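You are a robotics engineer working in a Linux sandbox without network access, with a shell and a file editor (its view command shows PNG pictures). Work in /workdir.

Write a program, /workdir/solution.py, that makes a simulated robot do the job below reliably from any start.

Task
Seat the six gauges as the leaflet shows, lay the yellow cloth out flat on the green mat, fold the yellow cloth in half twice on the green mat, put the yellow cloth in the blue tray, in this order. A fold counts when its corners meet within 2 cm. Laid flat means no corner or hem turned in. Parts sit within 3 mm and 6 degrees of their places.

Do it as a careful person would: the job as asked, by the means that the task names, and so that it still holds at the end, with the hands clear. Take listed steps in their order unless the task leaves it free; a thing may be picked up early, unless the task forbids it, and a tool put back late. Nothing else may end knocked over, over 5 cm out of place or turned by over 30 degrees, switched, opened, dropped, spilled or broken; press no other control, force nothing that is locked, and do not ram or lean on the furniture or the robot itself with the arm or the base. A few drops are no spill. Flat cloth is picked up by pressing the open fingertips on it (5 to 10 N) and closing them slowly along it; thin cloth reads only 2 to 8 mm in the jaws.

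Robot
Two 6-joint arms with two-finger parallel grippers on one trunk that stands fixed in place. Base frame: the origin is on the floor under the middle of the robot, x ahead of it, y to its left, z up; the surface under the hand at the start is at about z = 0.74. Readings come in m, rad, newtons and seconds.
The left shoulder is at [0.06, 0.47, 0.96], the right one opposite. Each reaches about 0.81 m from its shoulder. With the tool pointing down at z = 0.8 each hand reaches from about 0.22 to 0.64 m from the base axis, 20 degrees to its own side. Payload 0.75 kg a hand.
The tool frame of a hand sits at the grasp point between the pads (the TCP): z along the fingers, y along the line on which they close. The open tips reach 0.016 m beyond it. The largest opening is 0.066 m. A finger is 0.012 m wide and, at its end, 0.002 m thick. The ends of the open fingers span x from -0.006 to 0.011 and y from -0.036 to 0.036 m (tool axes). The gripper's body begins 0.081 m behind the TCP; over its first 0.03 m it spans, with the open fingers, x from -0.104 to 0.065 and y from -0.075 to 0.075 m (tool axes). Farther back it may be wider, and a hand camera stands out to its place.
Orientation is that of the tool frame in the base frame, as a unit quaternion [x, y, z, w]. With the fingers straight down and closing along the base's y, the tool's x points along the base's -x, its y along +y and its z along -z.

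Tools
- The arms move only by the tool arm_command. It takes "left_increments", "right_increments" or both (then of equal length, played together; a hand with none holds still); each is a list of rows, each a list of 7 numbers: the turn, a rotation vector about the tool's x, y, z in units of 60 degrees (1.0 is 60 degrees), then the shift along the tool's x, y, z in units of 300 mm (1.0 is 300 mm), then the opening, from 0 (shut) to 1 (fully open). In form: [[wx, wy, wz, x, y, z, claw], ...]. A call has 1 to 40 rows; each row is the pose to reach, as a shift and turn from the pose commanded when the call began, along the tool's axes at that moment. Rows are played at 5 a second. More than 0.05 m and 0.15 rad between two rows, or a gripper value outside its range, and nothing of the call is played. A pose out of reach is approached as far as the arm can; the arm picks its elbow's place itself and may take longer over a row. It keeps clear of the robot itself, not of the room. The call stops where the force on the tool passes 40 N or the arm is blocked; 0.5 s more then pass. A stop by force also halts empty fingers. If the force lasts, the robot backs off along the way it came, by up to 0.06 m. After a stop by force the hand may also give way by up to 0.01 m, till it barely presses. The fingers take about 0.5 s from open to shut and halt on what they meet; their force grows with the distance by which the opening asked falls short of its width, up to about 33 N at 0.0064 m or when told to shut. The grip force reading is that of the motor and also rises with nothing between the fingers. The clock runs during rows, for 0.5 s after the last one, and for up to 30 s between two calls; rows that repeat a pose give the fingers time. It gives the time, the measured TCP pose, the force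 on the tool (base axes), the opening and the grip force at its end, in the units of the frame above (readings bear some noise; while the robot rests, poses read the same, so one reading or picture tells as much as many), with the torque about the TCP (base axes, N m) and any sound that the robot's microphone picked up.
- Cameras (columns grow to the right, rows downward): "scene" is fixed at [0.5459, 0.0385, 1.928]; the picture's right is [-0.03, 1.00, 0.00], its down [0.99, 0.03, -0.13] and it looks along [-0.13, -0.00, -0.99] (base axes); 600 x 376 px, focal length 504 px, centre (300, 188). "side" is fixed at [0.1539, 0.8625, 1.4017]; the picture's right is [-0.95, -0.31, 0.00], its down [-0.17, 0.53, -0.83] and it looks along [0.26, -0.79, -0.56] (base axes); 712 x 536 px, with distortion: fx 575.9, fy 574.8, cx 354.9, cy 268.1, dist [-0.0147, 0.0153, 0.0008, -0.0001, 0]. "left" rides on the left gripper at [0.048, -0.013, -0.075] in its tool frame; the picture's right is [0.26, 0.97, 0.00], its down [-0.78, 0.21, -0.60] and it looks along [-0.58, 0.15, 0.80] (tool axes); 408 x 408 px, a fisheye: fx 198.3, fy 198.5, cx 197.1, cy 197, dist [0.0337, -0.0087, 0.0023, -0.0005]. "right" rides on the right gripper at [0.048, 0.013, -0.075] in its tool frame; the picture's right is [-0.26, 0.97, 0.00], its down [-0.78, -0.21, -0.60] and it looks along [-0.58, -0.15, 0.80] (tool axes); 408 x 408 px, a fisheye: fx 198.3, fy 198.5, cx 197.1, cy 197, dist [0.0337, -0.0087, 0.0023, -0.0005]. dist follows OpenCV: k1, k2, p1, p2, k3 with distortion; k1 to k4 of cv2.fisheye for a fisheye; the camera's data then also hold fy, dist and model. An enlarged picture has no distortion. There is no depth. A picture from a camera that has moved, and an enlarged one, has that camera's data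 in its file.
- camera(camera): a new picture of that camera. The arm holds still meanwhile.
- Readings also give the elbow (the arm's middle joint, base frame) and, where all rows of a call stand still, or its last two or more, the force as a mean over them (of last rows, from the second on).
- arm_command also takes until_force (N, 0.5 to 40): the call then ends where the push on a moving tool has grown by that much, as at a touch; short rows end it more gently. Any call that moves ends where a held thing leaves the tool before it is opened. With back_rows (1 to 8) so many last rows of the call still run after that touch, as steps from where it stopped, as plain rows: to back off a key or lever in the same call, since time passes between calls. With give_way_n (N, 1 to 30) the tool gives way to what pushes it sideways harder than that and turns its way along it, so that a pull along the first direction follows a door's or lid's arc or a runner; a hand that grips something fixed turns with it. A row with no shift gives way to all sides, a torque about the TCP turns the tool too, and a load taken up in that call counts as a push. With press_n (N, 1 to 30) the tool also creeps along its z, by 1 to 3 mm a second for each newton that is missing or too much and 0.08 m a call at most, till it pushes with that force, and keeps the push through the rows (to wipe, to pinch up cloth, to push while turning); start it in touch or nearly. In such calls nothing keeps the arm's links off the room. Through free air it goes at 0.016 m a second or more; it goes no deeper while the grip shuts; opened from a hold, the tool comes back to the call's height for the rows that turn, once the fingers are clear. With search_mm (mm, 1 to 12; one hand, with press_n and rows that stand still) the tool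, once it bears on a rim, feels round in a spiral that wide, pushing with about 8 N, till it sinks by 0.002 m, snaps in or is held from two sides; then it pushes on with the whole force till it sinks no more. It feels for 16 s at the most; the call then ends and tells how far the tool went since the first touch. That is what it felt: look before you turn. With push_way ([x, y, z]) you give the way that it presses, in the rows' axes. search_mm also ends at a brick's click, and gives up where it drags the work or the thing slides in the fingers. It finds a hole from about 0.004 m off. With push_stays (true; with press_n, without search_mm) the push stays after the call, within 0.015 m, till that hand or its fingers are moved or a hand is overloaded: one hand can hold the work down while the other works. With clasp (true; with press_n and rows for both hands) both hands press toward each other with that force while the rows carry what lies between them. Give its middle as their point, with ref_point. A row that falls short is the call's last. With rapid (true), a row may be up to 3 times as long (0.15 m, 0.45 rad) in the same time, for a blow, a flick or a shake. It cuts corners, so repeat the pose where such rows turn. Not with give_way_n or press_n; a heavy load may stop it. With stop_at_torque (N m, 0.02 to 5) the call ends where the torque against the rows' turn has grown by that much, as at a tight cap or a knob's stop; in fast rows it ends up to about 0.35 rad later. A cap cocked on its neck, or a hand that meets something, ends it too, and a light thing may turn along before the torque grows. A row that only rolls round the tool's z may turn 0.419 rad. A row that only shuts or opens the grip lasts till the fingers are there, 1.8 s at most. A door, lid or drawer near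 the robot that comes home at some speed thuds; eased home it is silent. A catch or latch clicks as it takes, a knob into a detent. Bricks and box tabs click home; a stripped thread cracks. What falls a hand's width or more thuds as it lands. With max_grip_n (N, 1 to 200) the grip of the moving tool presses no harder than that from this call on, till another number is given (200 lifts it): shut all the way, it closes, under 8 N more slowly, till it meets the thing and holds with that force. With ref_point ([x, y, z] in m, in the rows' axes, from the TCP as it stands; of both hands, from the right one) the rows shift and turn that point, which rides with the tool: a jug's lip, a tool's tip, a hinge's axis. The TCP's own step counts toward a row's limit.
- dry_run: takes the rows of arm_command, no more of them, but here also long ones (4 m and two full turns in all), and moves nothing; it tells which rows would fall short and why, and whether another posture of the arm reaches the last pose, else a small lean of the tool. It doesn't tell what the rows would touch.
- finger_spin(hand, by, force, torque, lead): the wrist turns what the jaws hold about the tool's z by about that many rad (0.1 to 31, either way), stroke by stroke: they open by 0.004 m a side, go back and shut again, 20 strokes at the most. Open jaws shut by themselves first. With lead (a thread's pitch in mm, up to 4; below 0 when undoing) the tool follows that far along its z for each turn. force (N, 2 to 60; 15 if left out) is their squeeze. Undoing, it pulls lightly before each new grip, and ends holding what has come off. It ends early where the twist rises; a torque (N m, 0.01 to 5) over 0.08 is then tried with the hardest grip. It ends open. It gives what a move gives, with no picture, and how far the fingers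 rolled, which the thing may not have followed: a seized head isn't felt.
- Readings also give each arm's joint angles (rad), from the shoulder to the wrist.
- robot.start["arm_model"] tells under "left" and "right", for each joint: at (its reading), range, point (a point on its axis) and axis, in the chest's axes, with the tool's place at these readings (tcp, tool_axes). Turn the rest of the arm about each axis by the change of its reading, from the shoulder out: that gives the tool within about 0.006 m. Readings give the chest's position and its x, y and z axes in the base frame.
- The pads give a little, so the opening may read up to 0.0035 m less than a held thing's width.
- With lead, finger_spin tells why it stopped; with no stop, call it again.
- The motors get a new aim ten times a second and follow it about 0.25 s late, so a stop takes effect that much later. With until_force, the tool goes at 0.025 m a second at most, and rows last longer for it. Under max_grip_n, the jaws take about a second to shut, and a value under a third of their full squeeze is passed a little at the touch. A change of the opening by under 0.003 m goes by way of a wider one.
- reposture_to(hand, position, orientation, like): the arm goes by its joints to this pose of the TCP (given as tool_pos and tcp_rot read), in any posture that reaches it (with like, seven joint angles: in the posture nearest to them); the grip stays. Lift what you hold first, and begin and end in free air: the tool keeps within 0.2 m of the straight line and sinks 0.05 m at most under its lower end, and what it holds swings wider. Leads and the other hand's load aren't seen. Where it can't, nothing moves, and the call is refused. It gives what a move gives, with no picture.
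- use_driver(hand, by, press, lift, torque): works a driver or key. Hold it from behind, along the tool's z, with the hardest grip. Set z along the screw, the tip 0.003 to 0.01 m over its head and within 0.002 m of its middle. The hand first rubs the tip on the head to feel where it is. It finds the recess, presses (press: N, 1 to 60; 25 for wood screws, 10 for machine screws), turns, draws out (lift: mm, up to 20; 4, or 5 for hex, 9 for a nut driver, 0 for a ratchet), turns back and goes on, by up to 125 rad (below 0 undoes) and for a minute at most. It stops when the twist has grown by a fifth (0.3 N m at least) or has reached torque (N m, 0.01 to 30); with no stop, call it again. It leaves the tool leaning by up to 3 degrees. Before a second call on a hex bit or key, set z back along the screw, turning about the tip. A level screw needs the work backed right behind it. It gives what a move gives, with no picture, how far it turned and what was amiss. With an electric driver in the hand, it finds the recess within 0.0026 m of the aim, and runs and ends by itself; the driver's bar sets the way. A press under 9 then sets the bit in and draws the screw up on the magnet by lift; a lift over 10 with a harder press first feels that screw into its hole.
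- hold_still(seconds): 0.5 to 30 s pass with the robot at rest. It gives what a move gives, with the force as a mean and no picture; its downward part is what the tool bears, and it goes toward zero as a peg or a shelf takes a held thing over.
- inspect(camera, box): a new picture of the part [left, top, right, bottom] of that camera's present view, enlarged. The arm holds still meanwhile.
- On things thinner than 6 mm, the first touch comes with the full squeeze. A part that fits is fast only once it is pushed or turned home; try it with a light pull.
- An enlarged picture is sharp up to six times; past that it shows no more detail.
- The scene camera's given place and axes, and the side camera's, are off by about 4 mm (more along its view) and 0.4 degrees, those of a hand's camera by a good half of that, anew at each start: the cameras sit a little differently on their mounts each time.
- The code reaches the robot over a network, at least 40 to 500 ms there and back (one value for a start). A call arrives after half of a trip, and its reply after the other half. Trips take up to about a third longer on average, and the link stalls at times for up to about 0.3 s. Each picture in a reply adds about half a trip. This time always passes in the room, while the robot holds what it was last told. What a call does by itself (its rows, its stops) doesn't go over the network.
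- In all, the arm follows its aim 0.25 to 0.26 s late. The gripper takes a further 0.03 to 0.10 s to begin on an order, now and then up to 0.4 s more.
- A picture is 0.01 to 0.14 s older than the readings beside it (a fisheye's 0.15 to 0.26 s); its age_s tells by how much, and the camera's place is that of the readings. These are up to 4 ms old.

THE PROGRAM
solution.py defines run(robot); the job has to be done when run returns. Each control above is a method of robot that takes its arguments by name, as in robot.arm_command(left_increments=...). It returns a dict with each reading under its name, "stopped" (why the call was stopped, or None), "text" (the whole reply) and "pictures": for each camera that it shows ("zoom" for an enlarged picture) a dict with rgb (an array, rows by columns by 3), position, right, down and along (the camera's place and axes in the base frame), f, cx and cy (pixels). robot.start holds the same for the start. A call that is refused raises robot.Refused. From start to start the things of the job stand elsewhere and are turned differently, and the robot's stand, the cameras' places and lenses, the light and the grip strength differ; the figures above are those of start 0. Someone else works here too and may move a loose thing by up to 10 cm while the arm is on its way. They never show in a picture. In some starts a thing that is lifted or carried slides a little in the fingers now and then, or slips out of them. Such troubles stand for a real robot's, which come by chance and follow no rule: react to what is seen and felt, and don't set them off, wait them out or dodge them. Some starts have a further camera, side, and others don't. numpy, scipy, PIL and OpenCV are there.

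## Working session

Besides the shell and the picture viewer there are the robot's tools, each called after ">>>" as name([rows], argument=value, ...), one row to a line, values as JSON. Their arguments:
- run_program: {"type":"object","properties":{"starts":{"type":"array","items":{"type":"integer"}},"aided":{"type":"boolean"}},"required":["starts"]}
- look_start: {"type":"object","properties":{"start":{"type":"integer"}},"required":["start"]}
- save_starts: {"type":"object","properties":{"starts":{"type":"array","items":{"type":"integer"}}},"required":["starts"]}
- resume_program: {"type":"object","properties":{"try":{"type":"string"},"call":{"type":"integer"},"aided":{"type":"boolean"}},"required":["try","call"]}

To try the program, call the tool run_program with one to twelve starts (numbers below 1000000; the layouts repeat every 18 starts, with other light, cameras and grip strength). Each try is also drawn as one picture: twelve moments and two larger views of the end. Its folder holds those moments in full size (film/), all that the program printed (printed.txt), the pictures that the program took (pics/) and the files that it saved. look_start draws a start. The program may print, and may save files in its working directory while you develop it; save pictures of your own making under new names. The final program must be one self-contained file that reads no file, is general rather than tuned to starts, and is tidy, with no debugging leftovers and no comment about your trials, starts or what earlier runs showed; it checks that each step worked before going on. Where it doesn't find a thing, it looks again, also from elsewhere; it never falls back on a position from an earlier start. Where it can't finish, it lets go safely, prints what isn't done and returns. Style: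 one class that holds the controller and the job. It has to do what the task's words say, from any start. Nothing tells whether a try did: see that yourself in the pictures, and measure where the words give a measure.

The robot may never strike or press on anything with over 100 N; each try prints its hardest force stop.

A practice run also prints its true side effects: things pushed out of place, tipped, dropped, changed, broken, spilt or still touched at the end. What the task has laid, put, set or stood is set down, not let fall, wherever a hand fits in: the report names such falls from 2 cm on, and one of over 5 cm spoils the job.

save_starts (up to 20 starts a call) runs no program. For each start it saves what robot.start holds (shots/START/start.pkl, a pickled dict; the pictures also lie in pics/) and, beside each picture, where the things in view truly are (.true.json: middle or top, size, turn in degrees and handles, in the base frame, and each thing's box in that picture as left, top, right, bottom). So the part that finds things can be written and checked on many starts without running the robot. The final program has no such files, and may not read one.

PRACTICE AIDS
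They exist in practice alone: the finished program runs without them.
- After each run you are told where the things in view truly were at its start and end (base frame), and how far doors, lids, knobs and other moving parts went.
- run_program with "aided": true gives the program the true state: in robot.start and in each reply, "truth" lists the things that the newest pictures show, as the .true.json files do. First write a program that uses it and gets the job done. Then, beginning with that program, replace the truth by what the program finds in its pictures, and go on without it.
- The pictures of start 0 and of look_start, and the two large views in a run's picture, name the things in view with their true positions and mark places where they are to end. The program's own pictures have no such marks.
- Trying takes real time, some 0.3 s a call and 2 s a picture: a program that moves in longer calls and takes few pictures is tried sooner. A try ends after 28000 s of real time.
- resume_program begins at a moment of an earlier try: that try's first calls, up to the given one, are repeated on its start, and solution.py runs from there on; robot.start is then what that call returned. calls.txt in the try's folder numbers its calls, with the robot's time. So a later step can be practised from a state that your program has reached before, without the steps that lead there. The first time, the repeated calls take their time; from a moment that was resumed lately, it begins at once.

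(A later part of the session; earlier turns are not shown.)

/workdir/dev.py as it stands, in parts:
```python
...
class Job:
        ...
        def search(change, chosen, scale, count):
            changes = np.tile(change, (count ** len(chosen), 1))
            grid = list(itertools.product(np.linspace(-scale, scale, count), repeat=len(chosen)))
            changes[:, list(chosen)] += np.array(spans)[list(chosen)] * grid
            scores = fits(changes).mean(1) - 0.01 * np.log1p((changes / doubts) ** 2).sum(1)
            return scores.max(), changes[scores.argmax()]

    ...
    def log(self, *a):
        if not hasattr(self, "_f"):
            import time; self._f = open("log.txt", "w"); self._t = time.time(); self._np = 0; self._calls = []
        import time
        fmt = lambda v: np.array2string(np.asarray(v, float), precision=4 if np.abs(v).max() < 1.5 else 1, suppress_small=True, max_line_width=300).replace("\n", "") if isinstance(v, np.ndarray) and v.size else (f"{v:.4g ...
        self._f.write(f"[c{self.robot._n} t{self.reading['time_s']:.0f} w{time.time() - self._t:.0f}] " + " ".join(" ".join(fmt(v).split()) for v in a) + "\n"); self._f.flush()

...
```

```bash
cd /workdir && cat tmp/f2s.py | head -60; python3 tmp/f2s.py 2>&1 | cut -c1-200 | tail -60
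```

```text
import glob,re,sys
for d in sorted(glob.glob('runs/*')):
    r=int(d[5:8])
    if r<134: continue
    try: L=open(d+'/log.txt').read().split('\n')
    except: continue
    for i,l in enumerate(L):
        if re.search(r'PINCH \d',l):
            back=L[max(0,i-45):i]; nxt=L[i:i+75]
            g=lambda pat,ls:[re.sub(r'^\[.*?\] ','',x) for x in ls if pat in x]
            off=g('OFFSETS',back)[-1:] ; bias=g('BIAS',L[:i])[-1:]
            mv=[x for x in back if ' mv 5 ' in x and 'press_n' in x][-1:]
            e=re.findall(r' e\[(.*?)\]',mv[0]) if mv else ''
            gap=g('GAP ',[x for x in back if 'TRUEGAP' not in x])[-1:]
            far='r' if gap and gap[0].split()[2]=='44' else 'l'
            res=(g('TRUEGAP',nxt)+g('TROUBLE',nxt))[:1]
            print(d[5:].replace('_start','/'),far,l.split('PINCH')[1],'|',off[0].split('] [')[0][8:] if off else '','| b',bias[0].split('] [')[-1] if bias else '','|',*e,'|',res[0][:28] if res else '')
138/79 r  2.5 | [-2. -2. -2. -3. | b  | 2.9,-2.2,-3.6 0.1,1.7,-4.7 | 
139/77 l  2.4 2.2 | [-1. -1. -1. -1. | b  | 0.2,-0.1,-5.3 3.6,2.3,-1.3 | 
140/77 l  2.2 2.2 | [-1. -1. -1. -1. | b  | -0.1,-0.4,-5.0 3.1,1.7,-1.4 | 
141/79 r  2.1 2.1 | [-1. -2. -2. -3. | b  | 2.6,-1.0,-4.0 1.1,2.3,-4.7 | 
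142/77 l  1.9 2.4 | [-1. -1. -1. -1. | b  | 0.3,-0.0,-5.1 3.0,1.1,-1.2 | 
143/77 l  2.4 10.1 | [-1. -1. -1. -1. | b  | -0.3,-0.5,-4.2 3.4,0.5,-1.3 | 
144/79 r  2.5 1.9 | [-1. -2. -2. -3. | b  | 3.0,-1.6,-3.9 0.6,3.5,-4.5 | 
145/79 r  2.1 1.9 | [-1. -2. -2. -3. | b  | 2.9,-1.1,-3.7 0.7,2.9,-4.3 | 
146/77 l  2.4 2.4 | [7. 8. 7. 9. | b  | -1.2,0.6,-3.8 2.0,2.8,-1.4 | 
147/77 l  3.4 10.1 | [-1. -1. -1. -1. | b  | -0.3,-0.3,-5.2 3.6,1.4,-1.3 | 
148/79 r  2.3 2.1 | [7. 6. 5. 6. | b  | 5.2,-4.1,-1.9 -0.2,5.1,-3.0 | 
149/79 r  2.1 6.1 | [-1. -2. -2. -3. | b  | 3.9,-3.2,-4.0 0.4,3.6,-4.6 | 
150/77 l  2.4 6.7 | [ 8. 8. 9. 10. | b  | -1.0,0.4,-3.9 1.3,3.0,-2.3 | 
151/77 l  2.4 1.9 | [6. 6. 6. 8. | b  | -0.7,0.2,-3.6 0.7,3.0,-2.3 | 
152/79 r  1.7 2.3 | [7. 6. 5. 7. | b  | 3.3,-3.1,-3.6 -0.4,4.9,-3.4 | 
157/84 l  2.5 2.2 | [7. 5. 5. 5. | b  0.8 -2.5] | -0.6,1.0,-4.1 3.2,3.2,0.6 | TRUEGAP 0 False False 149 14
157/84 l  2.5 2.2 | [6. 7. 8. 5. | b -2.5 2.5] | 3.0,-3.5,-5.1 2.9,-2.6,0.6 | TRUEGAP 0 True False 37 34
157/86 l  0.0 2.2 | [ 9. 10. 9. 6. | b  0.8 -2.5] | 2.6,-1.3,-3.4 5.1,1.9,1.0 | TROUBLE the left hand does n
157/86 l  2.2 2.2 | [9. 8. 8. 3. | b  2.3 -2.5] | 1.0,-0.8,-3.3 6.4,1.6,1.3 | TRUEGAP 0 True False 14 14
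157/87 r  3.2 2.4 | [6. 6. 6. 6. | b -1.5 -2.2] | 4.3,1.2,-3.2 2.4,4.1,-3.7 | TRUEGAP 0 True False 21 16
157/89 r  2.1 1.6 | [7. 5. 7. 7. | b -2.5 -2.5] | 4.0,0.7,-2.8 2.2,6.5,-3.2 | TRUEGAP 0 True False 31 29
157/90 r  5.5 2.3 | [6. 4. 6. 5. | b -2.5 1.5] | 4.6,-4.7,-3.8 2.1,3.5,-3.0 | TRUEGAP 0 True False 23 22
157/91 l  0.0 2.2 | [5. 6. 7. 9. | b -2.5 -2.2] | 0.4,0.5,-2.7 3.8,-1.2,-1.5 | TROUBLE the left hand does n
157/91 l  2.2 2.2 | [7. 4. 5. 6. | b  0.8 -2.5] | 1.4,-1.1,-2.8 6.5,3.3,-2.0 | TRUEGAP 0 True False 18 17
157/92 r  1.8 2.4 | [9. 6. 4. 7. | b -0.7 -2.5] | 2.5,-2.3,-3.4 1.4,2.5,-3.0 | TRUEGAP 0 True False 25 24
157/93 r  8.7 2.3 | [6. 7. 6. 6. | b  2.5 -2.2] | 3.1,0.7,-3.2 1.6,4.0,-1.8 | TRUEGAP 0 True False 14 12
157/94 r  1.9 2.4 | [7. 7. 7. 3. | b -2.5 2.3] | 2.6,-1.2,-3.4 0.1,2.5,-3.6 | TRUEGAP 0 True False 34 33
157/95 l  1.9 2.2 | [4. 6. 4. 5. | b 2.3 2.5] | 1.5,-5.3,-2.8 4.0,-0.2,-2.4 | TRUEGAP 0 True False 43 43
162/100 r  2.4 0.4 | [6. 6. 6. 5. | b  0. -2.5] | 2.7,0.2,0.1 2.4,3.1,-2.4 | TROUBLE the right hand does 
162/100 r  2.4 0.8 | [5. 7. 6. 6. | b  0.8 -2.2] | 3.9,-0.8,0.0 2.1,2.1,-2.5 | TROUBLE the right hand does 
162/100 r  2.0 0.0 | [4. 5. 4. 2. | b  1.5 -2.2] | 2.7,-0.3,-2.2 3.4,3.8,-2.1 | TROUBLE the right hand does 
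162/101 r  0.0 1.6 | [4. 5. 7. 6. | b 2.5 2.5] | 2.2,0.7,-5.0 3.6,2.7,-2.9 | TROUBLE the left hand does n
162/101 r  2.5 2.2 | [2. 5. 6. 7. | b 1.5 2.5] | 3.0,0.2,-5.1 1.5,3.8,-3.0 | TRUEGAP 0 False False 53 52
162/102 l  2.4 2.7 | [7. 9. 7. 2. | b  1.5 -2.5] | 3.9,-2.0,-2.0 4.2,-0.9,-0.8 | TRUEGAP 0 True False 19 18
162/102 l  2.0 2.0 | [6. 5. 6. 6. | b 2.3 2.5] | 0.5,-2.2,-2.2 3.4,-0.7,-1.2 | TRUEGAP 0 True False 19 17
162/103 r  2.2 2.6 | [5. 7. 6. 4. | b -2.5 0. ] | 4.4,-0.4,-1.9 2.7,3.1,-2.5 | TRUEGAP 0 True False 27 26
162/103 r  1.9 1.9 | [6. 7. 2. 1. | b  0.8 -2.5] | 2.3,-0.5,-1.4 0.8,5.0,-2.7 | TRUEGAP 0 True False 22 22
162/104 l  0.0 2.2 | [6. 5. 7. 8. | b  2.3 -2.5] | 3.4,-1.9,-2.4 4.5,2.3,0.7 | TROUBLE the left hand does n
162/104 l  1.3 2.2 | [2. 5. 5. 3. | b  2.5 -2.2] | 2.9,-3.0,-2.5 5.1,2.6,0.4 | TRUEGAP 0 True False 23 17
162/105 r  1.6 8.2 | [ 6. 9. 10. 11. | b -1.5 2.5] | 1.8,0.2,-3.7 2.0,4.7,-3.1 | TRUEGAP 0 True False 28 25
162/106 l  2.2 0.0 | [ 6. 9. 11. 5. | b -2.5 1.5] | 2.1,-3.7,-2.0 3.8,-0.0,-1.2 | TROUBLE the right hand does 
162/106 l  2.2 2.0 | [5. 5. 6. 5. | b -2.5 2.3] | 2.4,-2.1,-2.4 3.6,1.5,-0.8 | TRUEGAP 0 True False 45 38
162/106 l  1.3 6.5 | [3. 6. 5. 2. | b 2.3 2.5] | 3.6,-3.1,-2.6 3.3,-0.1,-1.1 | TRUEGAP 0 True False 24 14
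162/107 r  2.2 1.6 | [9. 8. 6. 8. | b  2.5 -2.2] | 4.6,-1.8,0.4 2.0,3.5,-2.9 | TRUEGAP 0 True False 12 11
162/97 r  2.0 8.7 | [8. 8. 5. 4. | b -0.7 -2.5] | 2.4,0.5,-3.2 1.7,3.8,-2.3 | TRUEGAP 0 True False 24 19
162/97 r  3.5 2.0 | [3. 2. 5. 6. | b 2.3 2.3] | 6.2,-2.9,-3.4 1.4,3.4,-2.7 | TRUEGAP 0 True False 33 33
162/97 r  1.7 0.6 | [8. 5. 5. 7. | b 1.5 2.5] | 2.6,0.0,-3.5 1.3,3.5,-2.6 | TROUBLE the right hand does 
162/98 r  2.4 2.0 | [5. 7. 6. 5. | b 2.5 2.5] | 4.3,-1.4,-4.6 1.4,3.5,-2.8 | TRUEGAP 0 True False 50 50
162/99 r  2.0 0.0 | [7. 6. 3. 1. | b -2.5 2.5] | 3.6,-0.8,-2.5 2.0,3.1,-2.2 | TROUBLE the right hand does 
162/99 r  6.6 2.3 | [4. 4. 7. 7. | b -2.5 2.5] | 1.6,-1.7,-2.3 3.0,3.4,-2.1 | TRUEGAP 0 True False 19 16
163/108 r  2.8 2.4 | [0. 3. 6. 6. | b -2.5 -2.5] | 3.5,-0.4,-2.3 3.5,1.5,-2.7 | TRUEGAP 0 True False 34 31
163/111 r  0.0 1.6 | [ 5. 5. 6. -2. | b -2.5 2.5] | 1.0,-0.5,-2.9 1.6,2.7,-2.0 | TRUEGAP 0 False False 83 83
163/112 r  0.0 2.2 | [0. 3. 4. 7. | b -2.5 -1.5] | 3.7,4.4,-13.8 -2.9,3.2,-20.5 | TRUEGAP 0 True False 38 37
163/112 r  2.2 0.0 | [1. 6. 7. 4. | b -2.5 -2.5] | 3.2,0.4,-3.9 3.7,4.1,-2.4 | TROUBLE the right hand does 
163/114 r  2.0 0.0 | [7. 7. 7. 1. | b  2.5 -2.5] | 3.0,1.2,-1.8 2.3,3.6,-2.4 | TRUEGAP 0 True False 70 70
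163/115 r  2.2 2.2 | [ 6. 5. 2. -1. | b  2.5 -1.5] | 4.0,-1.2,-1.0 1.8,3.5,-5.8 | TRUEGAP 0 True False 16 12
163/116 r  2.0 0.8 | [4. 5. 5. 0. | b  0.8 -2.5] | 1.5,-0.0,-3.0 1.4,2.9,-2.7 | TROUBLE stopped in row 12 (r
163/117 r  2.0 1.4 | [3. 5. 6. 7. | b -2.5 -2.5] | 4.0,-1.5,-2.5 2.6,4.8,-2.0 | TRUEGAP 0 False False 149 14
163/118 r  0.0 2.1 | [4. 6. 7. 6. | b -2.5 -2.5] | 2.4,-2.5,-3.6 1.5,2.1,-3.4 | TROUBLE a pose is out of rea
163/119 r  3.2 2.4 | [3. 7. 6. 3. | b -0.7 -2.5] | 2.3,-2.9,-4.0 1.2,3.1,-3.0 | TRUEGAP 0 False False 43 43
```

```bash
cd /workdir && sed -n 255,316p src/p5_cloth.py; cat src/dbg.py | sed -n 1,87p | cut -c1-220
```

```text
        """How two hands will hold the cloth after these pinches: wrists splayed apart, fingers tilted outward."""
        left, right = (poses[hand]["to"] + poses[hand]["axes"] @ TIPS for hand in HANDS)
        yaw = wrap(heading(left - right) - 90)
        rolls = {hand: np.clip(wrap(heading(poses[hand]["axes"][:, 1]) - 90 - yaw + 45 * SIDE[hand]), -85, 85) - 45 * SIDE[hand]
                 for hand in HANDS}
        axes = {hand: turn([0, -np.radians(tilt), 0]) @ turn([-np.radians(splay) * SIDE[hand], 0, 0]) @ tool_axes(rolls[hand])
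                for hand in HANDS}
        return Hold((left + right)[:2] / 2, yaw, length((left - right)[:2]) - 0.005, axes)

    def abreast(self, hold, path, gap=0.022):
        """Routes for both hands with the cloth between them; a path lists their middle, height and heading."""
        routes = {hand: [self.within_reach(hand, at(middle + way(yaw + 90) * SIDE[hand] * hold.span / 2, z),
                                           turn(UP * np.radians(yaw)) @ hold.axes[hand]) for middle, z, yaw in path]
                  for hand in HANDS}
        if min(self.hand_gap([(pose["to"], pose["axes"]) for pose in pair]) for pair in zip(*routes.values())) < gap:
            raise Trouble("the hands would come too close")
        return routes

    @staticmethod
    def hang_path(hold, middle, yaw, z):
        """A path that peels the held cloth off the bench and turns it as it comes free."""
        return [(hold.middle + part * (middle - hold.middle), height, hold.yaw + turned * (yaw - hold.yaw))
                for part, height, turned in ((0.05, 0.87, 0.1), (0.2, 0.97, 0.35), (0.55, z, 0.75), (1, z, 1))]

    @staticmethod
    def drag_path(start, end, yaw, drop, low):
        """A path that lays cloth hanging down by drop so that its lowest hem always trails."""
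        travel = length(end - start)
        return [(start + unit(end - start) * (ahead * drop + dragged * (travel - drop)), max(low, MAT_Z + height * drop), yaw)
                for ahead, height, dragged in DRAG_CURVE]

    @staticmethod
    def first_feasible(plan, choices):
        """The plan for the first of these choices with which it is within reach."""
        for choice in choices:
            with contextlib.suppress(Trouble):
                return plan(choice)
        raise Trouble("the cloth cannot be laid within reach")

    def let_go(self, *hands):
        """Opens the hands and draws them off; shutting them then tells whether cloth has come along."""
        for claw in (0.5, 1.0, 1.0):
            axes = {hand: self.goal[hand][1] for hand in hands}
            self.jaws(hands, 0.016)
            self.move(rest=2, **{hand: {"claw": claw, "by": axes[hand][:, 1] * axes[hand][2, 1] * claw * 0.045, "rows": 3} for hand in hands})
            self.move(pace=0.014, rest=0, **{hand: [{"by": -0.017 * axes[hand][:, 2]}, {"by": UP * 0.055}] for hand in hands})
            self.jaws(hands, 0)
            hands = [hand for hand in hands if self.opening(hand) > HELD_CLOTH]
            if not hands:
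                return
            self.log("HOOKED", hands)  #dbg
            self.move(pace=0.02, **{hand: {"by": -UP * 0.06} for hand in hands})

    def trail(self, hand):
        """Lets the cloth hang from one hand, then draws it out across the mat toward that hand's side."""
        side, route, now = SIDE[hand], [], self.tips(hand)
        roll = np.clip(wrap(heading(self.goal[hand][1][:, 1]) - 90 - self.bearing(hand, now)), -70, 70)
        path = [at(now, max(now[2], 0.95)), at(now, 1.17)] + [
            at(self.mat + [-0.06, y * side], z) for y, z in ((-0.14, 1.17), (-0.13, 1.08), (-0.03, 0.94), (0.08, 0.81), (0.15 - 0.02 * side, 0.765))]
        for point in path:
            bearing = self.bearing(hand, point)
            route.append(self.first_feasible(lambda back: self.within_reach(hand, point - at(back * way(bearing), 0), tool_axes(bearing + roll)),
    # debugging aids (not in the final build)
    def log(self, *a):
        if not hasattr(self, "_f"):
            import time; self._f = open("log.txt", "w"); self._t = time.time(); self._np = 0; self._calls = []
        import time
        fmt = lambda v: np.array2string(np.asarray(v, float), precision=4 if np.abs(v).max() < 1.5 else 1, suppress_small=True, max_line_width=300).replace("\n", "") if isinstance(v, np.ndarray) and v.size else (f"{v:.4g
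        self._f.write(f"[c{self.robot._n} t{self.reading['time_s']:.0f} w{time.time() - self._t:.0f}] " + " ".join(" ".join(fmt(v).split()) for v in a) + "\n"); self._f.flush()

    def trace_call(self, rows, options):
        r = self.reading
        import pickle
        with open("calls.pkl", "ab") as f:
            for h in rows: pickle.dump(dict(h=h, aim=self.inverse(h, *self.aim[h], self.read_joints(h), true=False), q=self.read_joints(h), J=self.forward(h, self.read_joints(h))[2], F=r[h + "_ft_force"], T=r[h + "_torqu
        extra = [l for l in r["text"].split("\n") if not l.startswith(("time_s", "left_", "right_", "chest", "left joints", "right joints", "stops so far"))]
        self.log("  mv", len(next(iter(rows.values()))), *[f"{h[0]}:{np.round(self.pose(h)[0], 3).tolist()} e{np.round((self.pose(h)[0] - self.goal[h][0]) * 1e3, 1).tolist()} F{np.round(r[h + '_ft_force']).astype(int).to

    def trace_picture(self, camera, picture):
        pass

    def dump(self, name, **data):
        import pickle
        self.log("dump", name)
        pickle.dump(data, open(f"d_{self.robot._n:04d}_{name}.pkl", "wb"))

    def save_state(self, name):
        import pickle
        pickle.dump({k: v for k, v in self.__dict__.items() if k not in ("robot", "mishaps", "_f", "_t", "_np", "_calls")}, open(f"state_{name}.pkl", "wb"))
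        self.log("STATE", name)

    def truth(self, name):
        for t in self.robot._last.get("truth", []):
            if t["name"] == name: return t


    def before_pinch(self, hand, pose):
        t = self.truth("yellow cloth")
        if t:
            p = pose["to"] + pose["axes"] @ TIPS; k = np.array(t["own_corners"]); c = k[length(k - p).argmin()]
            self.log("corner-from-pinch", hand, (c - p) * 1e3)

    pics = False

    def shot(self, name, rgb):
        cv2.imwrite(f"z_{self.robot._n:04d}_{name}.jpg", rgb[..., ::-1])

    def trace_mask(self, name, image, mask):
        if self.pics:
            v = image.copy(); cv2.drawContours(v, cv2.findContours(mask.astype(np.uint8), 0, 1)[0], -1, (255, 0, 255)); self.shot(name, v)

    def trace_tips(self, name, hands, r=0.05):
        for h in hands if self.pics else ():
            p, A = self.pose(h)
            self.shot(name + h[0], self.take(h, p + (TIPS + r * np.array(list(itertools.product([-1, 1], [-1.2, 1.2], [0])))) @ A.T)["rgb"])

    def trace_side(self, name, c, r=0.2):
        if not self.pics: return
        if "side" not in self.frames:
            try: self.frames["side"] = self.wrap_picture(self.robot.camera(camera="side")["pictures"]["side"], "side")
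            except Exception: self.frames["side"] = None
        if self.frames["side"] is None: return
        px = self.project(self.frames["side"], np.asarray(c) + r * np.array(list(itertools.product([-.8, .8], [-1, 1], [-.7, .7]))))
        self.shot(name, self.enlarge("side", np.clip(px.min(0), 0, [690, 510]), np.clip(px.max(0), 20, [712, 536]))["rgb"])

    def trace_cloth(self, name, cloth):
        t = self.truth("yellow cloth"); rect = cv2.minAreaRect((cloth["outline"] * 1e3).astype(np.float32))
        self.log("CLOTH", name, "area", cloth["area"] / 0.09, "rect", np.sort(rect[1]), round(wrap(rect[2], 90)))
        if t:
            k = np.array(t["own_corners"])
            self.log("  TRUE", t["lies_open"], t["top_z"], "gaps", np.array([round(length(a - b) * 1e3) for a, b in itertools.combinations(k, 2)]), "z", (k[:, 2] - MAT_Z) * 1e3)
        self.shot(name, cloth["image"]); self.save_state(name)

    def trace_pair(self, pair):
        t = self.truth("yellow cloth")
        if t: self.log("  true corner dist", *[round(length(np.array(t["own_corners"])[:, :2] - g["at"]).min() * 1e3) for g in pair])

    def trace_corners(self, name):
        if self.pics:
            self.take("scene"); t = self.truth("yellow cloth")
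            if t: self.log("K", name, t["lies_open"], *[str(np.round((np.array(k) - at(self.mat, MAT_Z)) * 1e3).astype(int).tolist()) for k in t["own_corners"]])

    def trace_quarter(self, cross, axes):
        t = self.truth("yellow cloth")
        if t and hasattr(self, "k0"):
            k, k0 = np.array(t["own_corners"]), self.k0; top = (k0[:, 1] - k0[:, 1].mean()) * SIDE[self.far_hand()] < 0
            k = k[[*sorted(np.flatnonzero(~top), key=lambda a: -k0[a, 2]), *sorted(np.flatnonzero(top), key=lambda a: k0[a, 2])]]
            K = np.linalg.solve(axes.T, (k[:, :2] - cross).T).T * 1e3 - 74.5
            self.log("QK", "g%d xy%d" % (length(k[:, None] - k).max() * 1e3, length(k[:, None, :2] - k[:, :2]).max() * 1e3), " ".join("(%d %d %d)" % (*a, (z - MAT_Z) * 1e3) for a, z in zip(K, k[:, 2])))
```

```bash
cd /workdir && for d in runs/157_* runs/162_* runs/163_*; do grep -hE "QK|SLIDE|FOLD1|STRADDLE|HALF" $d/log.txt | sed -E 's/^\[c([0-9]+) [^]]*\] /c\1 /' | awk -v d=${d#runs/} '/HALF/{h=$0; next} /QK/{print d, $0, "|", h; next} /SLIDE/{print "      SLIDE"} /STRADDLE/{print "      PUT"}' ; done | cut -c1-150 | sed 's/_start/\//; s/c[0-9]* HALF//'
```

```text
157/84 c640 QK g36 xy33 (-1 17 1) (-1 27 3) (0 7 6) (1 -5 18) |  [ 7.6 21.3]
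157/84 c649 QK g31 xy27 (-6 3 1) (-6 18 3) (-3 -1 5) (0 -7 20) |  [ 4.1 14.8]
157/84 c658 QK g27 xy21 (-8 -1 1) (-8 13 3) (-4 -5 3) (0 -6 20) |  [4.6 7.9]
157/84 c667 QK g25 xy19 (-8 -2 1) (-7 12 2) (-3 -4 4) (-1 -5 19) |  [4.7 7.5]
      PUT
157/86 c465 QK g14 xy14 (-12 -1 2) (-12 -3 1) (-14 2 5) (-8 -10 7) |  [-6. -6.1]
157/86 c474 QK g13 xy13 (-14 0 2) (-14 -4 1) (-13 2 4) (-8 -9 6) |  [-7.2 -5.9]
      PUT
157/87 c356 QK g20 xy15 (-18 -2 1) (-3 -4 1) (-2 -6 15) (-4 -9 12) |  [-7.9 -9. ]
157/87 c365 QK g18 xy14 (-14 0 1) (0 -1 1) (-5 -7 15) (-5 -8 13) |  [-6.1 -5.2]
157/87 c374 QK g17 xy14 (-16 0 1) (-1 -1 1) (-3 -5 10) (-5 -4 9) |  [-7.9 -5.8]
      PUT
157/89 c718 QK g31 xy29 (23 -2 23) (9 -7 13) (-5 -2 12) (0 -12 21) |  [31.6 -1. ]
157/89 c727 QK g25 xy23 (2 -6 22) (-9 -11 12) (-20 -6 12) (-2 -14 22) |  [10.4 -3.4]
157/89 c736 QK g24 xy24 (6 -3 9) (-9 -8 2) (-17 -3 9) (1 -12 15) |  [10.8 -2.7]
      PUT
157/90 c412 QK g23 xy22 (-19 3 1) (-17 5 2) (-5 -4 6) (-1 -8 8) |  [-15.2 -1.1]
157/90 c421 QK g16 xy13 (-9 0 2) (-6 1 2) (-1 -6 8) (-3 -11 11) |  [-7. -4.3]
157/90 c430 QK g14 xy13 (-9 0 2) (-6 2 3) (0 -5 6) (-2 -10 9) |  [-7.7 -5.1]
      PUT
157/91 c620 QK g17 xy17 (-4 -22 1) (-6 -5 1) (-4 -8 2) (-1 -9 12) |  [ -6.1 -11.3]
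157/91 c629 QK g16 xy16 (-4 -14 1) (-5 1 1) (-4 0 3) (-4 -6 11) |  [-6.3 -1.6]
157/91 c638 QK g16 xy16 (-4 -18 1) (-6 -2 1) (-2 -4 1) (-3 -8 9) |  [-7. -6.7]
      PUT
157/92 c333 QK g24 xy24 (-22 -2 1) (-13 -10 1) (-7 -9 7) (-2 -15 7) |  [-6.9 -2.5]
157/92 c342 QK g24 xy24 (-23 -2 1) (-13 -11 1) (-6 -9 1) (-3 -15 3) |  [-6.3 -3.2]
      PUT
157/93 c275 QK g13 xy12 (-9 -2 2) (-6 -3 5) (-3 -3 7) (1 -8 9) |  [-2.5 -9.7]
157/93 c284 QK g18 xy18 (-11 6 2) (-7 6 5) (-7 5 7) (0 -7 8) |  [-1.8 2.1]
157/93 c293 QK g20 xy19 (-11 6 2) (-8 6 5) (-5 7 6) (0 -7 9) |  [-2.3 2.3]
      PUT
157/94 c411 QK g33 xy32 (-7 5 1) (9 -9 1) (-13 13 9) (-3 -3 13) |  [-7.7 5.8]
157/94 c420 QK g43 xy41 (0 0 1) (15 -16 1) (-14 12 14) (-4 -4 15) |  [-1.9 2.5]
157/95 c533 QK g43 xy43 (15 -42 1) (8 -39 2) (-7 -4 1) (-6 -7 11) |  [ 25.6 -30.1]
157/95 c542 QK g38 xy38 (5 -28 1) (0 -27 3) (-15 3 1) (-8 -8 19) |  [ 23. -18.]
157/95 c551 QK g30 xy30 (-17 -11 1) (-11 -19 1) (-24 7 4) (-8 -9 21) |  [ 4.6 -8.3]
157/95 c560 QK g33 xy33 (-18 -11 1) (-10 -21 1) (-24 8 2) (-6 -9 17) |  [ 1.3 -8.4]
      PUT
157/95 c578 QK g33 xy33 (-18 -11 1) (-9 -21 1) (-24 8 2) (-5 -10 17) |  [ 1. -7.7]
      PUT
157/95 c596 QK g32 xy32 (-17 -10 1) (-8 -20 1) (-22 8 2) (-4 -9 17) |  [ 1. -5.9]
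      PUT
162/102 c372 QK g19 xy18 (-6 12 2) (-6 8 1) (-7 -3 5) (-3 -5 9) |  [-3.4 6.2]
162/102 c608 QK g18 xy16 (-8 -7 4) (-17 -3 13) (-2 -9 18) (-4 -10 22) |  [-7.6 -1.3]
162/102 c617 QK g16 xy13 (-10 -6 1) (-12 0 6) (-1 -7 11) (-1 -7 15) |  [-8.1 -1.6]
      PUT
162/103 c390 QK g27 xy25 (19 0 1) (6 19 1) (8 5 6) (-2 -5 10) |  [22.6 17.2]
162/103 c675 QK g22 xy21 (-14 6 3) (-12 3 6) (-10 -14 6) (-6 -3 8) |  [-4.9 3.5]
162/103 c684 QK g22 xy22 (-15 6 3) (-12 1 6) (-11 -15 6) (-6 -4 7) |  [-5.1 1.8]
      PUT
162/104 c657 QK g23 xy17 (-12 8 1) (-10 6 5) (-6 -4 11) (-6 -7 17) |  [-3.7 4.3]
162/104 c666 QK g21 xy17 (-12 9 1) (-7 4 6) (-5 -6 11) (-5 -7 14) |  [-5.1 4.3]
      PUT
162/105 c366 QK g27 xy25 (2 -2 1) (5 2 3) (-16 -10 15) (-7 -4 18) |  [ 3.4 -3.1]
162/105 c375 QK g17 xy15 (-3 -6 1) (0 -1 3) (-15 -5 11) (-7 -4 12) |  [-4.2 -7.3]
      PUT
162/106 c432 QK g44 xy38 (18 0 1) (23 0 11) (-7 0 18) (-12 -11 31) |  [36.3 3. ]
162/106 c669 QK g24 xy13 (-8 -4 1) (-11 -7 3) (-9 -4 11) (-11 -18 21) |  [-2.4 -5.8]
162/106 c678 QK g21 xy11 (-11 -4 1) (-10 -7 2) (-7 -3 7) (-9 -15 19) |  [-4.4 -6.2]
      PUT
162/107 c329 QK g12 xy10 (-9 -2 1) (-6 2 4) (-2 0 8) (0 -6 8) |  [-3.2 -2.5]
162/107 c338 QK g16 xy14 (-15 -9 1) (-11 -5 2) (-4 -4 4) (-1 -6 8) |  [ -6.1 -10. ]
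      PUT
162/97 c387 QK g24 xy19 (1 3 4) (-3 -7 23) (-10 1 25) (-5 -14 19) |  [18. 11.]
162/97 c551 QK g32 xy32 (-14 -20 1) (4 -27 4) (-20 -5 8) (-13 -9 15) |  [ -6.3 -18.8]
162/98 c677 QK g50 xy50 (16 -33 1) (-7 -8 4) (-19 2 5) (0 -2 12) |  [ -6.8 -19.1]
162/99 c381 QK g19 xy16 (-14 2 7) (-14 7 1) (-7 2 7) (-2 -2 11) |  [-16.6 3.5]
162/99 c390 QK g8 xy5 (-3 1 3) (-3 3 1) (-4 2 6) (-2 -1 7) |  [-9.4 2.6]
162/99 c399 QK g8 xy7 (-5 1 2) (-6 3 1) (-3 3 4) (-1 -1 5) |  [-12.5 2.3]
      PUT
163/108 c264 QK g33 xy31 (-23 21 4) (-12 21 11) (-6 -1 13) (-4 -3 17) |  [ 1.1 17.7]
163/112 c195 QK g37 xy36 (-1 22 3) (22 17 4) (-12 4 12) (5 -1 5) |  [13.1 14.1]
163/114 c390 QK g70 xy70 (27 -49 1) (-15 6 7) (8 -19 5) (-7 -14 2) |  [11.6 2.7]
163/115 c279 QK g15 xy12 (-8 -4 1) (-1 -6 1) (-11 0 11) (-6 -6 11) |  [-3.1 0.1]
163/115 c288 QK g13 xy10 (-10 -4 1) (-3 -5 1) (-10 2 10) (-4 -5 6) |  [-3.8 0.9]
      PUT
163/115 c308 QK g20 xy19 (13 -17 2) (15 -17 3) (4 -6 8) (0 -6 11) |  [ 6.2 -15.3]
      SLIDE
163/115 c317 QK g18 xy17 (10 -16 2) (11 -15 3) (1 -5 8) (-1 -5 10) |  [ 4. -12.2]
      SLIDE
163/115 c326 QK g18 xy17 (10 -16 2) (11 -16 3) (0 -5 8) (-1 -5 11) |  [ 4.1 -5.2]
```

```bash
cd /workdir && ls -la --time-style=+%H:%M exp | awk '{print $6,$7}' | sort | tail -50 | tr '\n' ' '; echo; grep -lE "fold_over|flip|classic|turn_over|arc" exp/*.py src_bak*/*.py | tr '\n' ' '; echo; grep -hE '"""' exp/e4*.py exp/e5*.py exp/e6*.py | sort | uniq | cut -c1-200 | head -30; ls runs | awk -F_ '{print $1}' | uniq -c | tail -45 | tr '\n' ' '
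```

```text
05:35 e34.py 05:52 e36.py 06:00 e37.py 06:03 e35.py 06:10 e38.py 07:00 e40.py 07:03 e41.py 07:12 e42.py 07:30 e43.py 07:34 e44.py 07:38 e45.py 07:41 e46.py 07:45 e47.py 08:09 e48.py 08:16 e49.py 08:22 e50.py 08:29 e51.py 08:34 e52.py 08:40 e53.py 08:49 e54.py 08:59 e55.py 09:15 e56.py 09:23 e57.py 09:52 e58.py 10:20 e62.py 10:23 e63.py 10:54 e60.py 11:38 e59.py 11:42 e61.py 12:12 e64.py 12:27 e65.py 12:27 f2.py 12:57 e66.py 13:22 common.py 13:22 e67.py 14:01 e68.py 15:03 .. 15:07 . 15:07 e69.py 20:12 e1.py 20:16 e2.py 20:18 e3.py 20:24 e4.py 20:27 e5.py 20:30 e6.py 20:36 e7.py 20:46 e8.py 20:52 e9.py 21:04 e10.py 22:06 e11.py 
exp/e12.py exp/e36.py exp/e43.py exp/e45.py exp/e50.py exp/e58.py exp/e62.py exp/e63.py exp/e65.py exp/f2.py src_bak_1300/p0_head.py src_bak_1300/p1_arm.py src_bak_1300/p2_see.py src_bak_1300/p4_gauges.py src_bak_1300/p5_cloth.py src_bak_1300/p6_fold.py src_bak_1400/p0_head.py src_bak_1400/p1_arm.py src_bak_1400/p2_see.py src_bak_1400/p4_gauges.py src_bak_1400/p5_cloth.py src_bak_1400/p6_fold.py src_bak_1500/p0_head.py src_bak_1500/p1_arm.py src_bak_1500/p2_see.py src_bak_1500/p4_gauges.py src_bak_1500/p5_cloth.py src_bak_1500/p6_fold.py 
      1 116       1 117       1 118       1 119       1 120       1 121       1 122       1 123       1 124       1 125       1 126       1 127       1 128       1 129       1 130       1 131       1 132       1 133      12 134       1 135       1 136       1 137       1 138       1 139       1 140       1 141       1 142       1 143       1 144       1 145       1 146       1 147       1 148       1 149       1 150       1 151       1 152       1 153       1 154       1 155       1 156      12 157      12 158      12 162      12 163 
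```

```bash
cd /workdir && for f in e36 e43 e50 e58 e62; do echo "== $f"; cut -c1-170 exp/$f.py | head -32; done; cat exp/common.py | cut -c1-200; cat exp/e67.py | cut -c1-200
```

```text
== e36
def run(robot):
    j=adopt(robot,'/workdir/runs/078_start55/state_b1.pkl')
    c=j.look_at_cloth()
    for i in range(3):
        j.pics=i==0; j.log('V',i)
        arch_cycle(j,tips_of(c)[:2],'d%d'%i); j.pics=False
        c=look(j,'b%d'%i); corners(j)
        if c['area']<0.075: break
== e43
def run(robot):
    j=adopt(robot,'/workdir/runs/089_start55/state_half.pkl'); j.pics=True
    c=j.look_at_cloth(); k=j.corners_of(c,45); u=unit(k[2]-k[3]); v=unit(k[0]-k[3])
    start=k[1]+0.09*-v; end=k[0]+0.09*-v
    level=rolled_grip(j,'right',start-0.014*u,heading(-u))
    turn_over(j,start,end,level,0.02,c['middle'])
    c=look(j,'b',0.12); corners(j,'quarter'); j.log(*j.measure(c,45)); j.save_state('quarter')
== e50
def run(robot):
    import json
    j=adopt(robot,'/workdir/runs/099_start55/state_half.pkl')
    flip2(j,**json.load(open('/workdir/tmp/variant.json')))
== e58
def pat(j,hand,points,claw=0.0):
    for point in points:
        pose=dict(j.within_reach(hand,at(point,MAT_Z+0.004),tool_axes(j.bearing(hand,point)),LONG_REACH),claw=claw)
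        j.move(**{hand:[dict(pose,to=at(pose['to'],0.86)),dict(pose,to=pose['to']+UP*0.035)]})
        j.touch_down({hand:pose},8)
        j.lift_off(hand,by=0.06)
def run(robot):
    import json
    v=json.load(open('/workdir/tmp/variant.json'))
    j=adopt(robot,'/workdir/runs/'+v['state']); j.pics=True
    c=j.look_at_cloth()
    k=j.corners_of(c,0)
    tip,C=(k[3],k[1]) if j.far_hand()=='left' else (k[2],k[0])
    if v.get('pat'):
        pat(j,j.far_hand(),[tip+0.016*unit(C-tip)])
        c=look(j,'p',0.12); corners(j,'patted')
    corner,other=(tip,C) if v['by']=='tip' else (C,tip)
    inward=heading(other-corner); middle,yaw=j.tray
    point=at(corner+v['depth']*way(inward),MAT_Z); b=j.bearing('right',point)
    roll=v['roll']
    y0=b+wrap(inward+roll-b,180)
    pose=j.within_reach('right',point,tool_axes(y0),LONG_REACH)
    lift=[j.within_reach('right',at(corner+part*(other-corner),MAT_Z+h),pose['axes']) for part,h in ((0.3,0.1),(0.6,0.18),(0.8,0.27))]
    phi=yaw+v['phi']; y1=wrap(phi+roll,180)
    j.log('yaws',y0,y1,np.degrees(np.arccos(-pose['axes'][2,2])))
    lay=[j.within_reach('right',at(middle-far*way(phi),MAT_Z+h),tool_axes(y1)) for far,h in TRAY_CURVE]
    j.pinch({'right':dict(pose,claw=v['claw'])},v['force'],attempts=1)
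    j.move(pace=0.025,right=lift); j.check_hold('right'); j.trace_side('up',at(c['middle'],0.9),0.15)
    j.move(pace=0.03,rest=4,right=lay[:2]); j.trace_side('over',at(middle,0.87),0.15); j.trace_corners('hanging')
    j.move(pace=0.02,right=lay[2:]); j.let_go('right')
    c=look(j,'t',0.12); corners(j,'tray'); j.log(*j.measure(c,0)[1:])
    k=j.corners_of(c,0); tip=k[np.argmax((k-middle)@way(phi)*(1 if v['by']=='tip' else -1))]
== e62
def run(robot):
    import json
    v=json.load(open('/workdir/tmp/variant.json'))
    j=adopt(robot,'/workdir/runs/'+v['state']); j.pics=True
    c=j.look_at_cloth(); corners(j,'q')
    tip,root=j.tip_and_root(c); middle,yaw=j.tray
    pose=j.plan_straddle(c,root,unit(root-tip))
    y0=heading(pose['axes'][:,1])-90; phi=yaw+v['phi']; y1=yaw+v['yaw']
    W=lambda p,h,y:j.within_reach('right',at(p,MAT_Z+h),tool_axes(y),LONG_REACH)
    T=lambda s:middle+s*way(phi)
    a=[W(root+p*(tip-root),h,y0) for p,h in v['lift']]+[W(T(v['curve'][0][0]),v['lift'][-1][1],y1)]
    b=[W(T(s),h,y1) for s,h in v['curve']]
    j.log('leans',y0,[round(np.degrees(np.arccos(-p['axes'][2,2]))) for p in [pose]+a+b])
    N={'right':pose}; j.hover_over(N); j.touch_down(N,9); j.gather(N,v['force']); j.trace_corners('clamped')
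    j.move(pace=0.02,rest=4,right=a); j.check_hold('right'); j.trace_side('over',at(T(v['curve'][0][0]),0.85),0.15); j.trace_corners('hanging')
    j.move(pace=0.013,right=b); j.trace_corners('down'); j.let_go('right')
    c=look(j,'t',0.12); corners(j,'tray'); j.log(*j.measure(c,0)[1:])

def adopt(robot,path):
    j=restore(robot,path); j.toppled={}; j.missed=[]; j.__dict__.setdefault('patted',False); j.__dict__.setdefault('drawn_in',False); j.__dict__.setdefault('most_moves',14); j.__dict__.setdefault('sli
    for h in HANDS:
        j.claw[h]=j.opening(h)/MAX_OPENING if j.opening(h)>0.012 else 0
        j.resume(h,False)
    return j
def look(j,name,r=0.17):
    cloth=j.look_at_cloth(); j.trace_cloth(name,cloth); j.trace_side(name+'s',at(cloth['middle'],0.75),r); return cloth
def close_up(j,hand,p,name,yaw=None,pitch=35,r=0.03):
    yaw=j.bearing(hand,p) if yaw is None else yaw
    pose=j.tips_to(at(p-0.055*way(yaw),0.775),tool_axes(yaw,pitch))
    j.reach_over(hand,pose['to'],pose['axes'],1.0)
    j.shot(name,j.take(hand,at(p,0.75)+r*np.array(list(itertools.product([-1,1],[-1,1],[-.4,.4]))))['rgb'])
def corners(j,name=''):
    j.take('scene'); t=j.truth('yellow cloth')
    if t: j.log('K',name,t['lies_open'],*[str(np.round((np.array(k)-at(j.mat,MAT_Z))*1e3).astype(int).tolist()) for k in t['own_corners']])
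def true_corners(j):
    j.take('scene'); k=np.array(j.truth('yellow cloth')['own_corners'])[:,:2]
    return k
def press_down(j,poses,press):
    j.move(**{hand: [dict(pose, to=at(pose["to"], 0.9)), {"by": UP * (pose["to"][2] - 0.865)}] for hand, pose in poses.items()})
    for hand in poses: j.locate(hand); j.trim(hand)
    j.move(pace=0.012, **{hand: {"to": pose["to"] + UP * 0.005} for hand, pose in poses.items()})
    down = unit(sum(-UP @ j.goal[hand][1] for hand in poses))
    j.move(rest=0, options={"press_n": press, "push_way": down.tolist()}, **{hand: {"rows": 5} for hand in poses})
import time
class Dev(Job):
    cap=1700
    def true_gap(self):
        k=np.array(self.truth("yellow cloth")["own_corners"]); return round(length(k[:,None]-k).max()*1e3),round(length(k[:,None,:2]-k[:,:2]).max()*1e3)
    def look_at_cloth(self):
        if time.time()-self._t>self.cap and self.folds==0: self.log('OUT OF TIME'); raise TimeoutError
        self.pics=self.folds>0
        return Job.look_at_cloth(self)
    def is_quarter(self,cloth):
        ok=Job.is_quarter(self,cloth)
        if self.truth("yellow cloth"): self.log('TRUEGAP',self.touch_ups,ok,self.in_tray(cloth),*self.true_gap())
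        return ok
    def fold_once(self,cloth):
        self.pics=True; self.log('FOLD1'); Job.fold_once(self,cloth)
    def fold_again(self,cloth):
        if self.truth("yellow cloth"): self.k0=np.array(self.truth("yellow cloth")['own_corners'])
        Job.fold_again(self,cloth)
    def do_cloth(self):
        self.log('GAUGES DONE',len(self.seated)); self.save_state('seated'); Job.do_cloth(self); self.log('ALL DONE')
def run(robot):
    j=Dev(Spy(robot)); j.log('go')
    with contextlib.suppress(TimeoutError): j.run()
```

```bash
cd /workdir && cat > tmp/pa.py <<'E'
import glob,re,numpy as np
for d in sorted(glob.glob('runs/*')):
    try: L=open(d+'/log.txt').read().split('\n')
    except: continue
    if not any('clamped' in l for l in L): continue
    out=[]
    for l in L:
        m=re.search(r'\] K (\w+) \w+ (.*)',l)
        if m and (m.group(1) not in('pinched','hanging') or int(d[5:8])<134):
            k=np.array([eval(x) for x in re.findall(r'\[.*?\]',m.group(2))],float)
            if len(k)==4: out.append('%s %d/%d z%d'%(m.group(1)[:4],np.linalg.norm(k[:,None]-k,axis=2).max(),np.linalg.norm(k[:,None,:2]-k[:,:2],axis=2).max(),k[:,2].min()))
        if 'TRUEGAP' in l: out.append('T'+l.split('TRUEGAP')[1].replace('True','t').replace('False','f'))
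    i=[n for n,o in enumerate(out) if o.startswith('clam')][0]
    print(d[5:].replace('_start','/'),' | '.join(out[max(0,i-1):i+6]))
E
python3 tmp/pa.py; cat exp/e63.py exp/e64.py | cut -c1-190
```

```text
def run(robot):
    import json
    v=json.load(open('/workdir/tmp/variant.json'))
    j=adopt(robot,'/workdir/runs/'+v['state']); j.pics=True
    c=j.look_at_cloth(); corners(j,'q')
    k=j.corners_of(c,0); middle,yaw=j.tray; corner,back=k[v['k']],k[(v['k']+2)%4]
    globals()['STRADDLE_WIDTH']=v['width']
    pose=j.plan_straddle(c,corner,unit(corner-back))
    y0=heading(pose['axes'][:,1])-90; y1=y0+wrap(yaw+v['phi']-heading(corner-back))
    W=lambda p,h,y:j.within_reach('right',at(p,MAT_Z+h),tool_axes(y),LONG_REACH)
    T=lambda s:middle+s*way(yaw+v['phi'])
    p0=(pose['to']+pose['axes']@TIPS)[:2]
    a=[W(p0+np.array([dx,dy]),h,y0+t) for dx,dy,h,t in v.get('via',[])]+[W(T(s),h,y1) for s,h in v['curve'][:1]]
    b=[W(T(s),h,y1) for s,h in v['curve'][1:]]
    j.log('leans',y0,y1,[round(np.degrees(np.arccos(-p['axes'][2,2]))) for p in [pose]+a+b])
    N={'right':pose}; j.hover_over(N); j.touch_down(N,9); j.gather(N,v['force']); j.trace_corners('clamped')
    j.move(pace=0.012,right=a); j.check_hold('right'); j.trace_side('over',at(T(-0.24),0.76),0.15); j.trace_corners('dragged')
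    j.move(pace=0.012,right=b[:2]); j.trace_side('over',at(T(-0.08),0.76),0.15); j.trace_corners('rim')
    j.move(pace=0.012,right=b[2:]); j.trace_corners('down'); j.let_go('right')
    c=look(j,'t',0.12); corners(j,'tray'); j.log(*j.measure(c,0)[1:])
def pick_state(robot,pattern):
    import glob,pickle,json,os
    table=json.load(open('/workdir/tmp/times.json'))
    path=min(table,key=lambda p:abs(table[p]-robot.start['time_s']))
    V=json.load(open('/workdir/tmp/variant.json')); key=path.split('start')[1][:2]
    V=V.get(key,V.get('all'))
    for i,v in enumerate(V):
        try: os.mkdir('/workdir/tmp/lock/%s_%d'%(key,i)); break
        except OSError: pass
    globals().update({k:x for k,x in v.items() if k.isupper()})
    return path,v
def run(robot):
    path,v=pick_state(robot,'')
    j=adopt(robot,path); j.__class__=F2; j.V=v; j.pics=True; j.log('VARIANT',path[-30:],v); j.touch_ups=0
    for _ in range(6):
        c=j.look_at_cloth(); j.trace_cloth(f"n{j.robot._n}f{j.folds}",c)
        if j.folds==2: report(j,c,k0); break
        k0=np.array(j.truth('yellow cloth')['own_corners'])
        j.work_on_strip(c)

def report(j,c,k0):
    k=np.array(j.truth('yellow cloth')['own_corners']); far=j.far_hand()
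    q=j.corners_of(c,QUARTER_PLACES[far][2]); ahead=unit(q[2:].sum(0)-q[:2].sum(0)); hem=np.array([-ahead[1],ahead[0]])*SIDE[far]; tip=q[3 if far=='left' else 2]
    top=(k0[:,1]-k0[:,1].mean())*SIDE[far]<0
    seq=[*sorted(np.flatnonzero(~top),key=lambda a:-k0[a,2]),*sorted(np.flatnonzero(top),key=lambda a:k0[a,2])]
    j.log('RESULT bottom..top (along,hem,z)',*[np.r_[(k[a,:2]-tip)@np.array([ahead,hem]).T*1e3,(k[a,2]-MAT_Z)*1e3].round().astype(int).tolist() for a in seq],'gap',round(length(k[:,None]-k).Traceback (most recent call last):
  File "/workdir/tmp/pa.py", line 13, in <module>
    i=[n for n,o in enumerate(out) if o.startswith('clam')][0]
      ~~~~~~~~~~~~~~~~~~~~~~~~~~~~~~~~~~~~~~~~~~~~~~~~~~~~~^^^
IndexError: list index out of range
```

```bash
cd /workdir && sed -i "s/^    i=\[n for n,o in enumerate(out) if o.startswith('clam')\]\[0\]/    i=([n for n,o in enumerate(out) if o.startswith('clam')]+[0])[0]/" tmp/pa.py && python3 tmp/pa.py; for r in 11[5-9] 12[0-9] 13[0-3]; do for d in runs/${r}_*; do [ -f $d/log.txt ] && echo $d $(grep -hE "leans|STRADDLE" $d/log.txt | head -2 | cut -d']' -f2- | cut -c1-70); done; done
```

```text
130/55 
131/55 
132/55 
133/57 
134/72 T 0 t f 20 | T 1 t f 20 | T 2 t t 17
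134/73 T 0 t f 30 | T 1 t f 30 | T 2 t t 24
134/74 T 0 t f 42 | T 1 t f 43 | T 2 t t 39
134/75 T 0 t f 28 | T 1 t f 30 | T 2 t t 19
134/77 T 0 t f 30 | T 1 t f 29 | T 2 f t 30 | T 0 t f 24 | T 1 t f 24 | T 2 t t 27
134/78 T 0 t f 23 | T 1 t f 22 | T 2 f t 24
134/80 T 0 t f 16 | T 1 t f 16 | T 2 t t 26
134/81 T 0 t f 13 | T 1 t f 14 | T 2 t t 14
134/83 T 0 t f 29 | T 1 t f 27 | T 2 t t 30
157/84 T 0 f f 149 149 | T 0 t f 37 34 | T 1 t f 32 27 | T 2 t f 27 21 | T 3 t f 26 19 | T 4 t t 24 18
157/86 T 0 t f 14 14 | T 1 t f 13 13 | T 2 t t 11 11
157/87 T 0 t f 21 16 | T 1 t f 18 15 | T 2 t f 17 15 | T 3 t t 14 10
157/89 T 0 t f 31 29 | T 1 t f 25 23 | T 2 t f 25 25 | T 3 t t 24 22
157/90 T 0 t f 23 22 | T 1 t f 17 14 | T 2 t f 15 14 | T 3 t t 19 16
157/91 T 0 t f 18 17 | T 1 t f 16 16 | T 2 t f 16 16 | T 3 t t 13 13
157/92 T 0 t f 25 24 | T 1 t f 24 24 | T 2 t t 14 11
157/93 T 0 t f 14 12 | T 1 t f 19 18 | T 2 t f 20 19 | T 3 t t 16 16
157/95 T 0 t f 43 43 | T 1 t f 39 39 | T 2 t f 30 30 | T 3 t f 33 33 | T 4 t f 33 33 | T 5 t f 32 32
162/102 T 0 t f 19 18 | T 0 t f 19 17 | T 1 t f 17 13 | T 2 t t 29 26
162/103 T 0 t f 27 26 | T 0 t f 22 22 | T 1 t f 23 22 | T 2 t t 16 16
162/104 T 0 t f 23 17 | T 1 t f 21 17 | T 2 t t 28 25
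162/105 T 0 t f 28 25 | T 1 t f 17 15 | T 2 t t 32 29
162/106 T 0 t f 45 38 | T 0 t f 24 14 | T 1 t f 21 12 | T 2 f t 70 69
162/107 T 0 t f 12 11 | T 1 t f 16 15 | T 2 t t 12 11
162/99 T 0 t f 19 16 | T 1 t f 8 5 | T 2 t f 8 7 | T 3 t t 17 16
163/115 T 0 t f 16 12 | T 1 t f 14 10 | T 0 t t 21 19 | T 1 t t 19 17 | T 2 t t 19 17 | T 3 t t 17 16
runs/115_start55
runs/116_start55
runs/117_start55
runs/118_start55
runs/119_start55
runs/120_start55
runs/121_start55
runs/122_start55
runs/123_start55
runs/124_start55
runs/125_start55
runs/126_start55 STRADDLE 0 21 24
runs/127_start55 STRADDLE 0 0 28
runs/128_start55 leans [15, 20, 31, 29, 29, 22, 13, 6, 3]
runs/129_start55 leans [15, 19, 27, 27, 28, 22, 20, 26, 35]
runs/130_start55 STRADDLE 0 21 23
runs/131_start55 STRADDLE 0 0 22 leans 35.1 [0, 5, 21, 46, 1, 0, 0, 5, 11, 17]
runs/132_start55 STRADDLE 0 0 23 leans -53.08 -45 [0, 0, 0, 7, 14, 19]
runs/133_start57 STRADDLE 0 0 20
```

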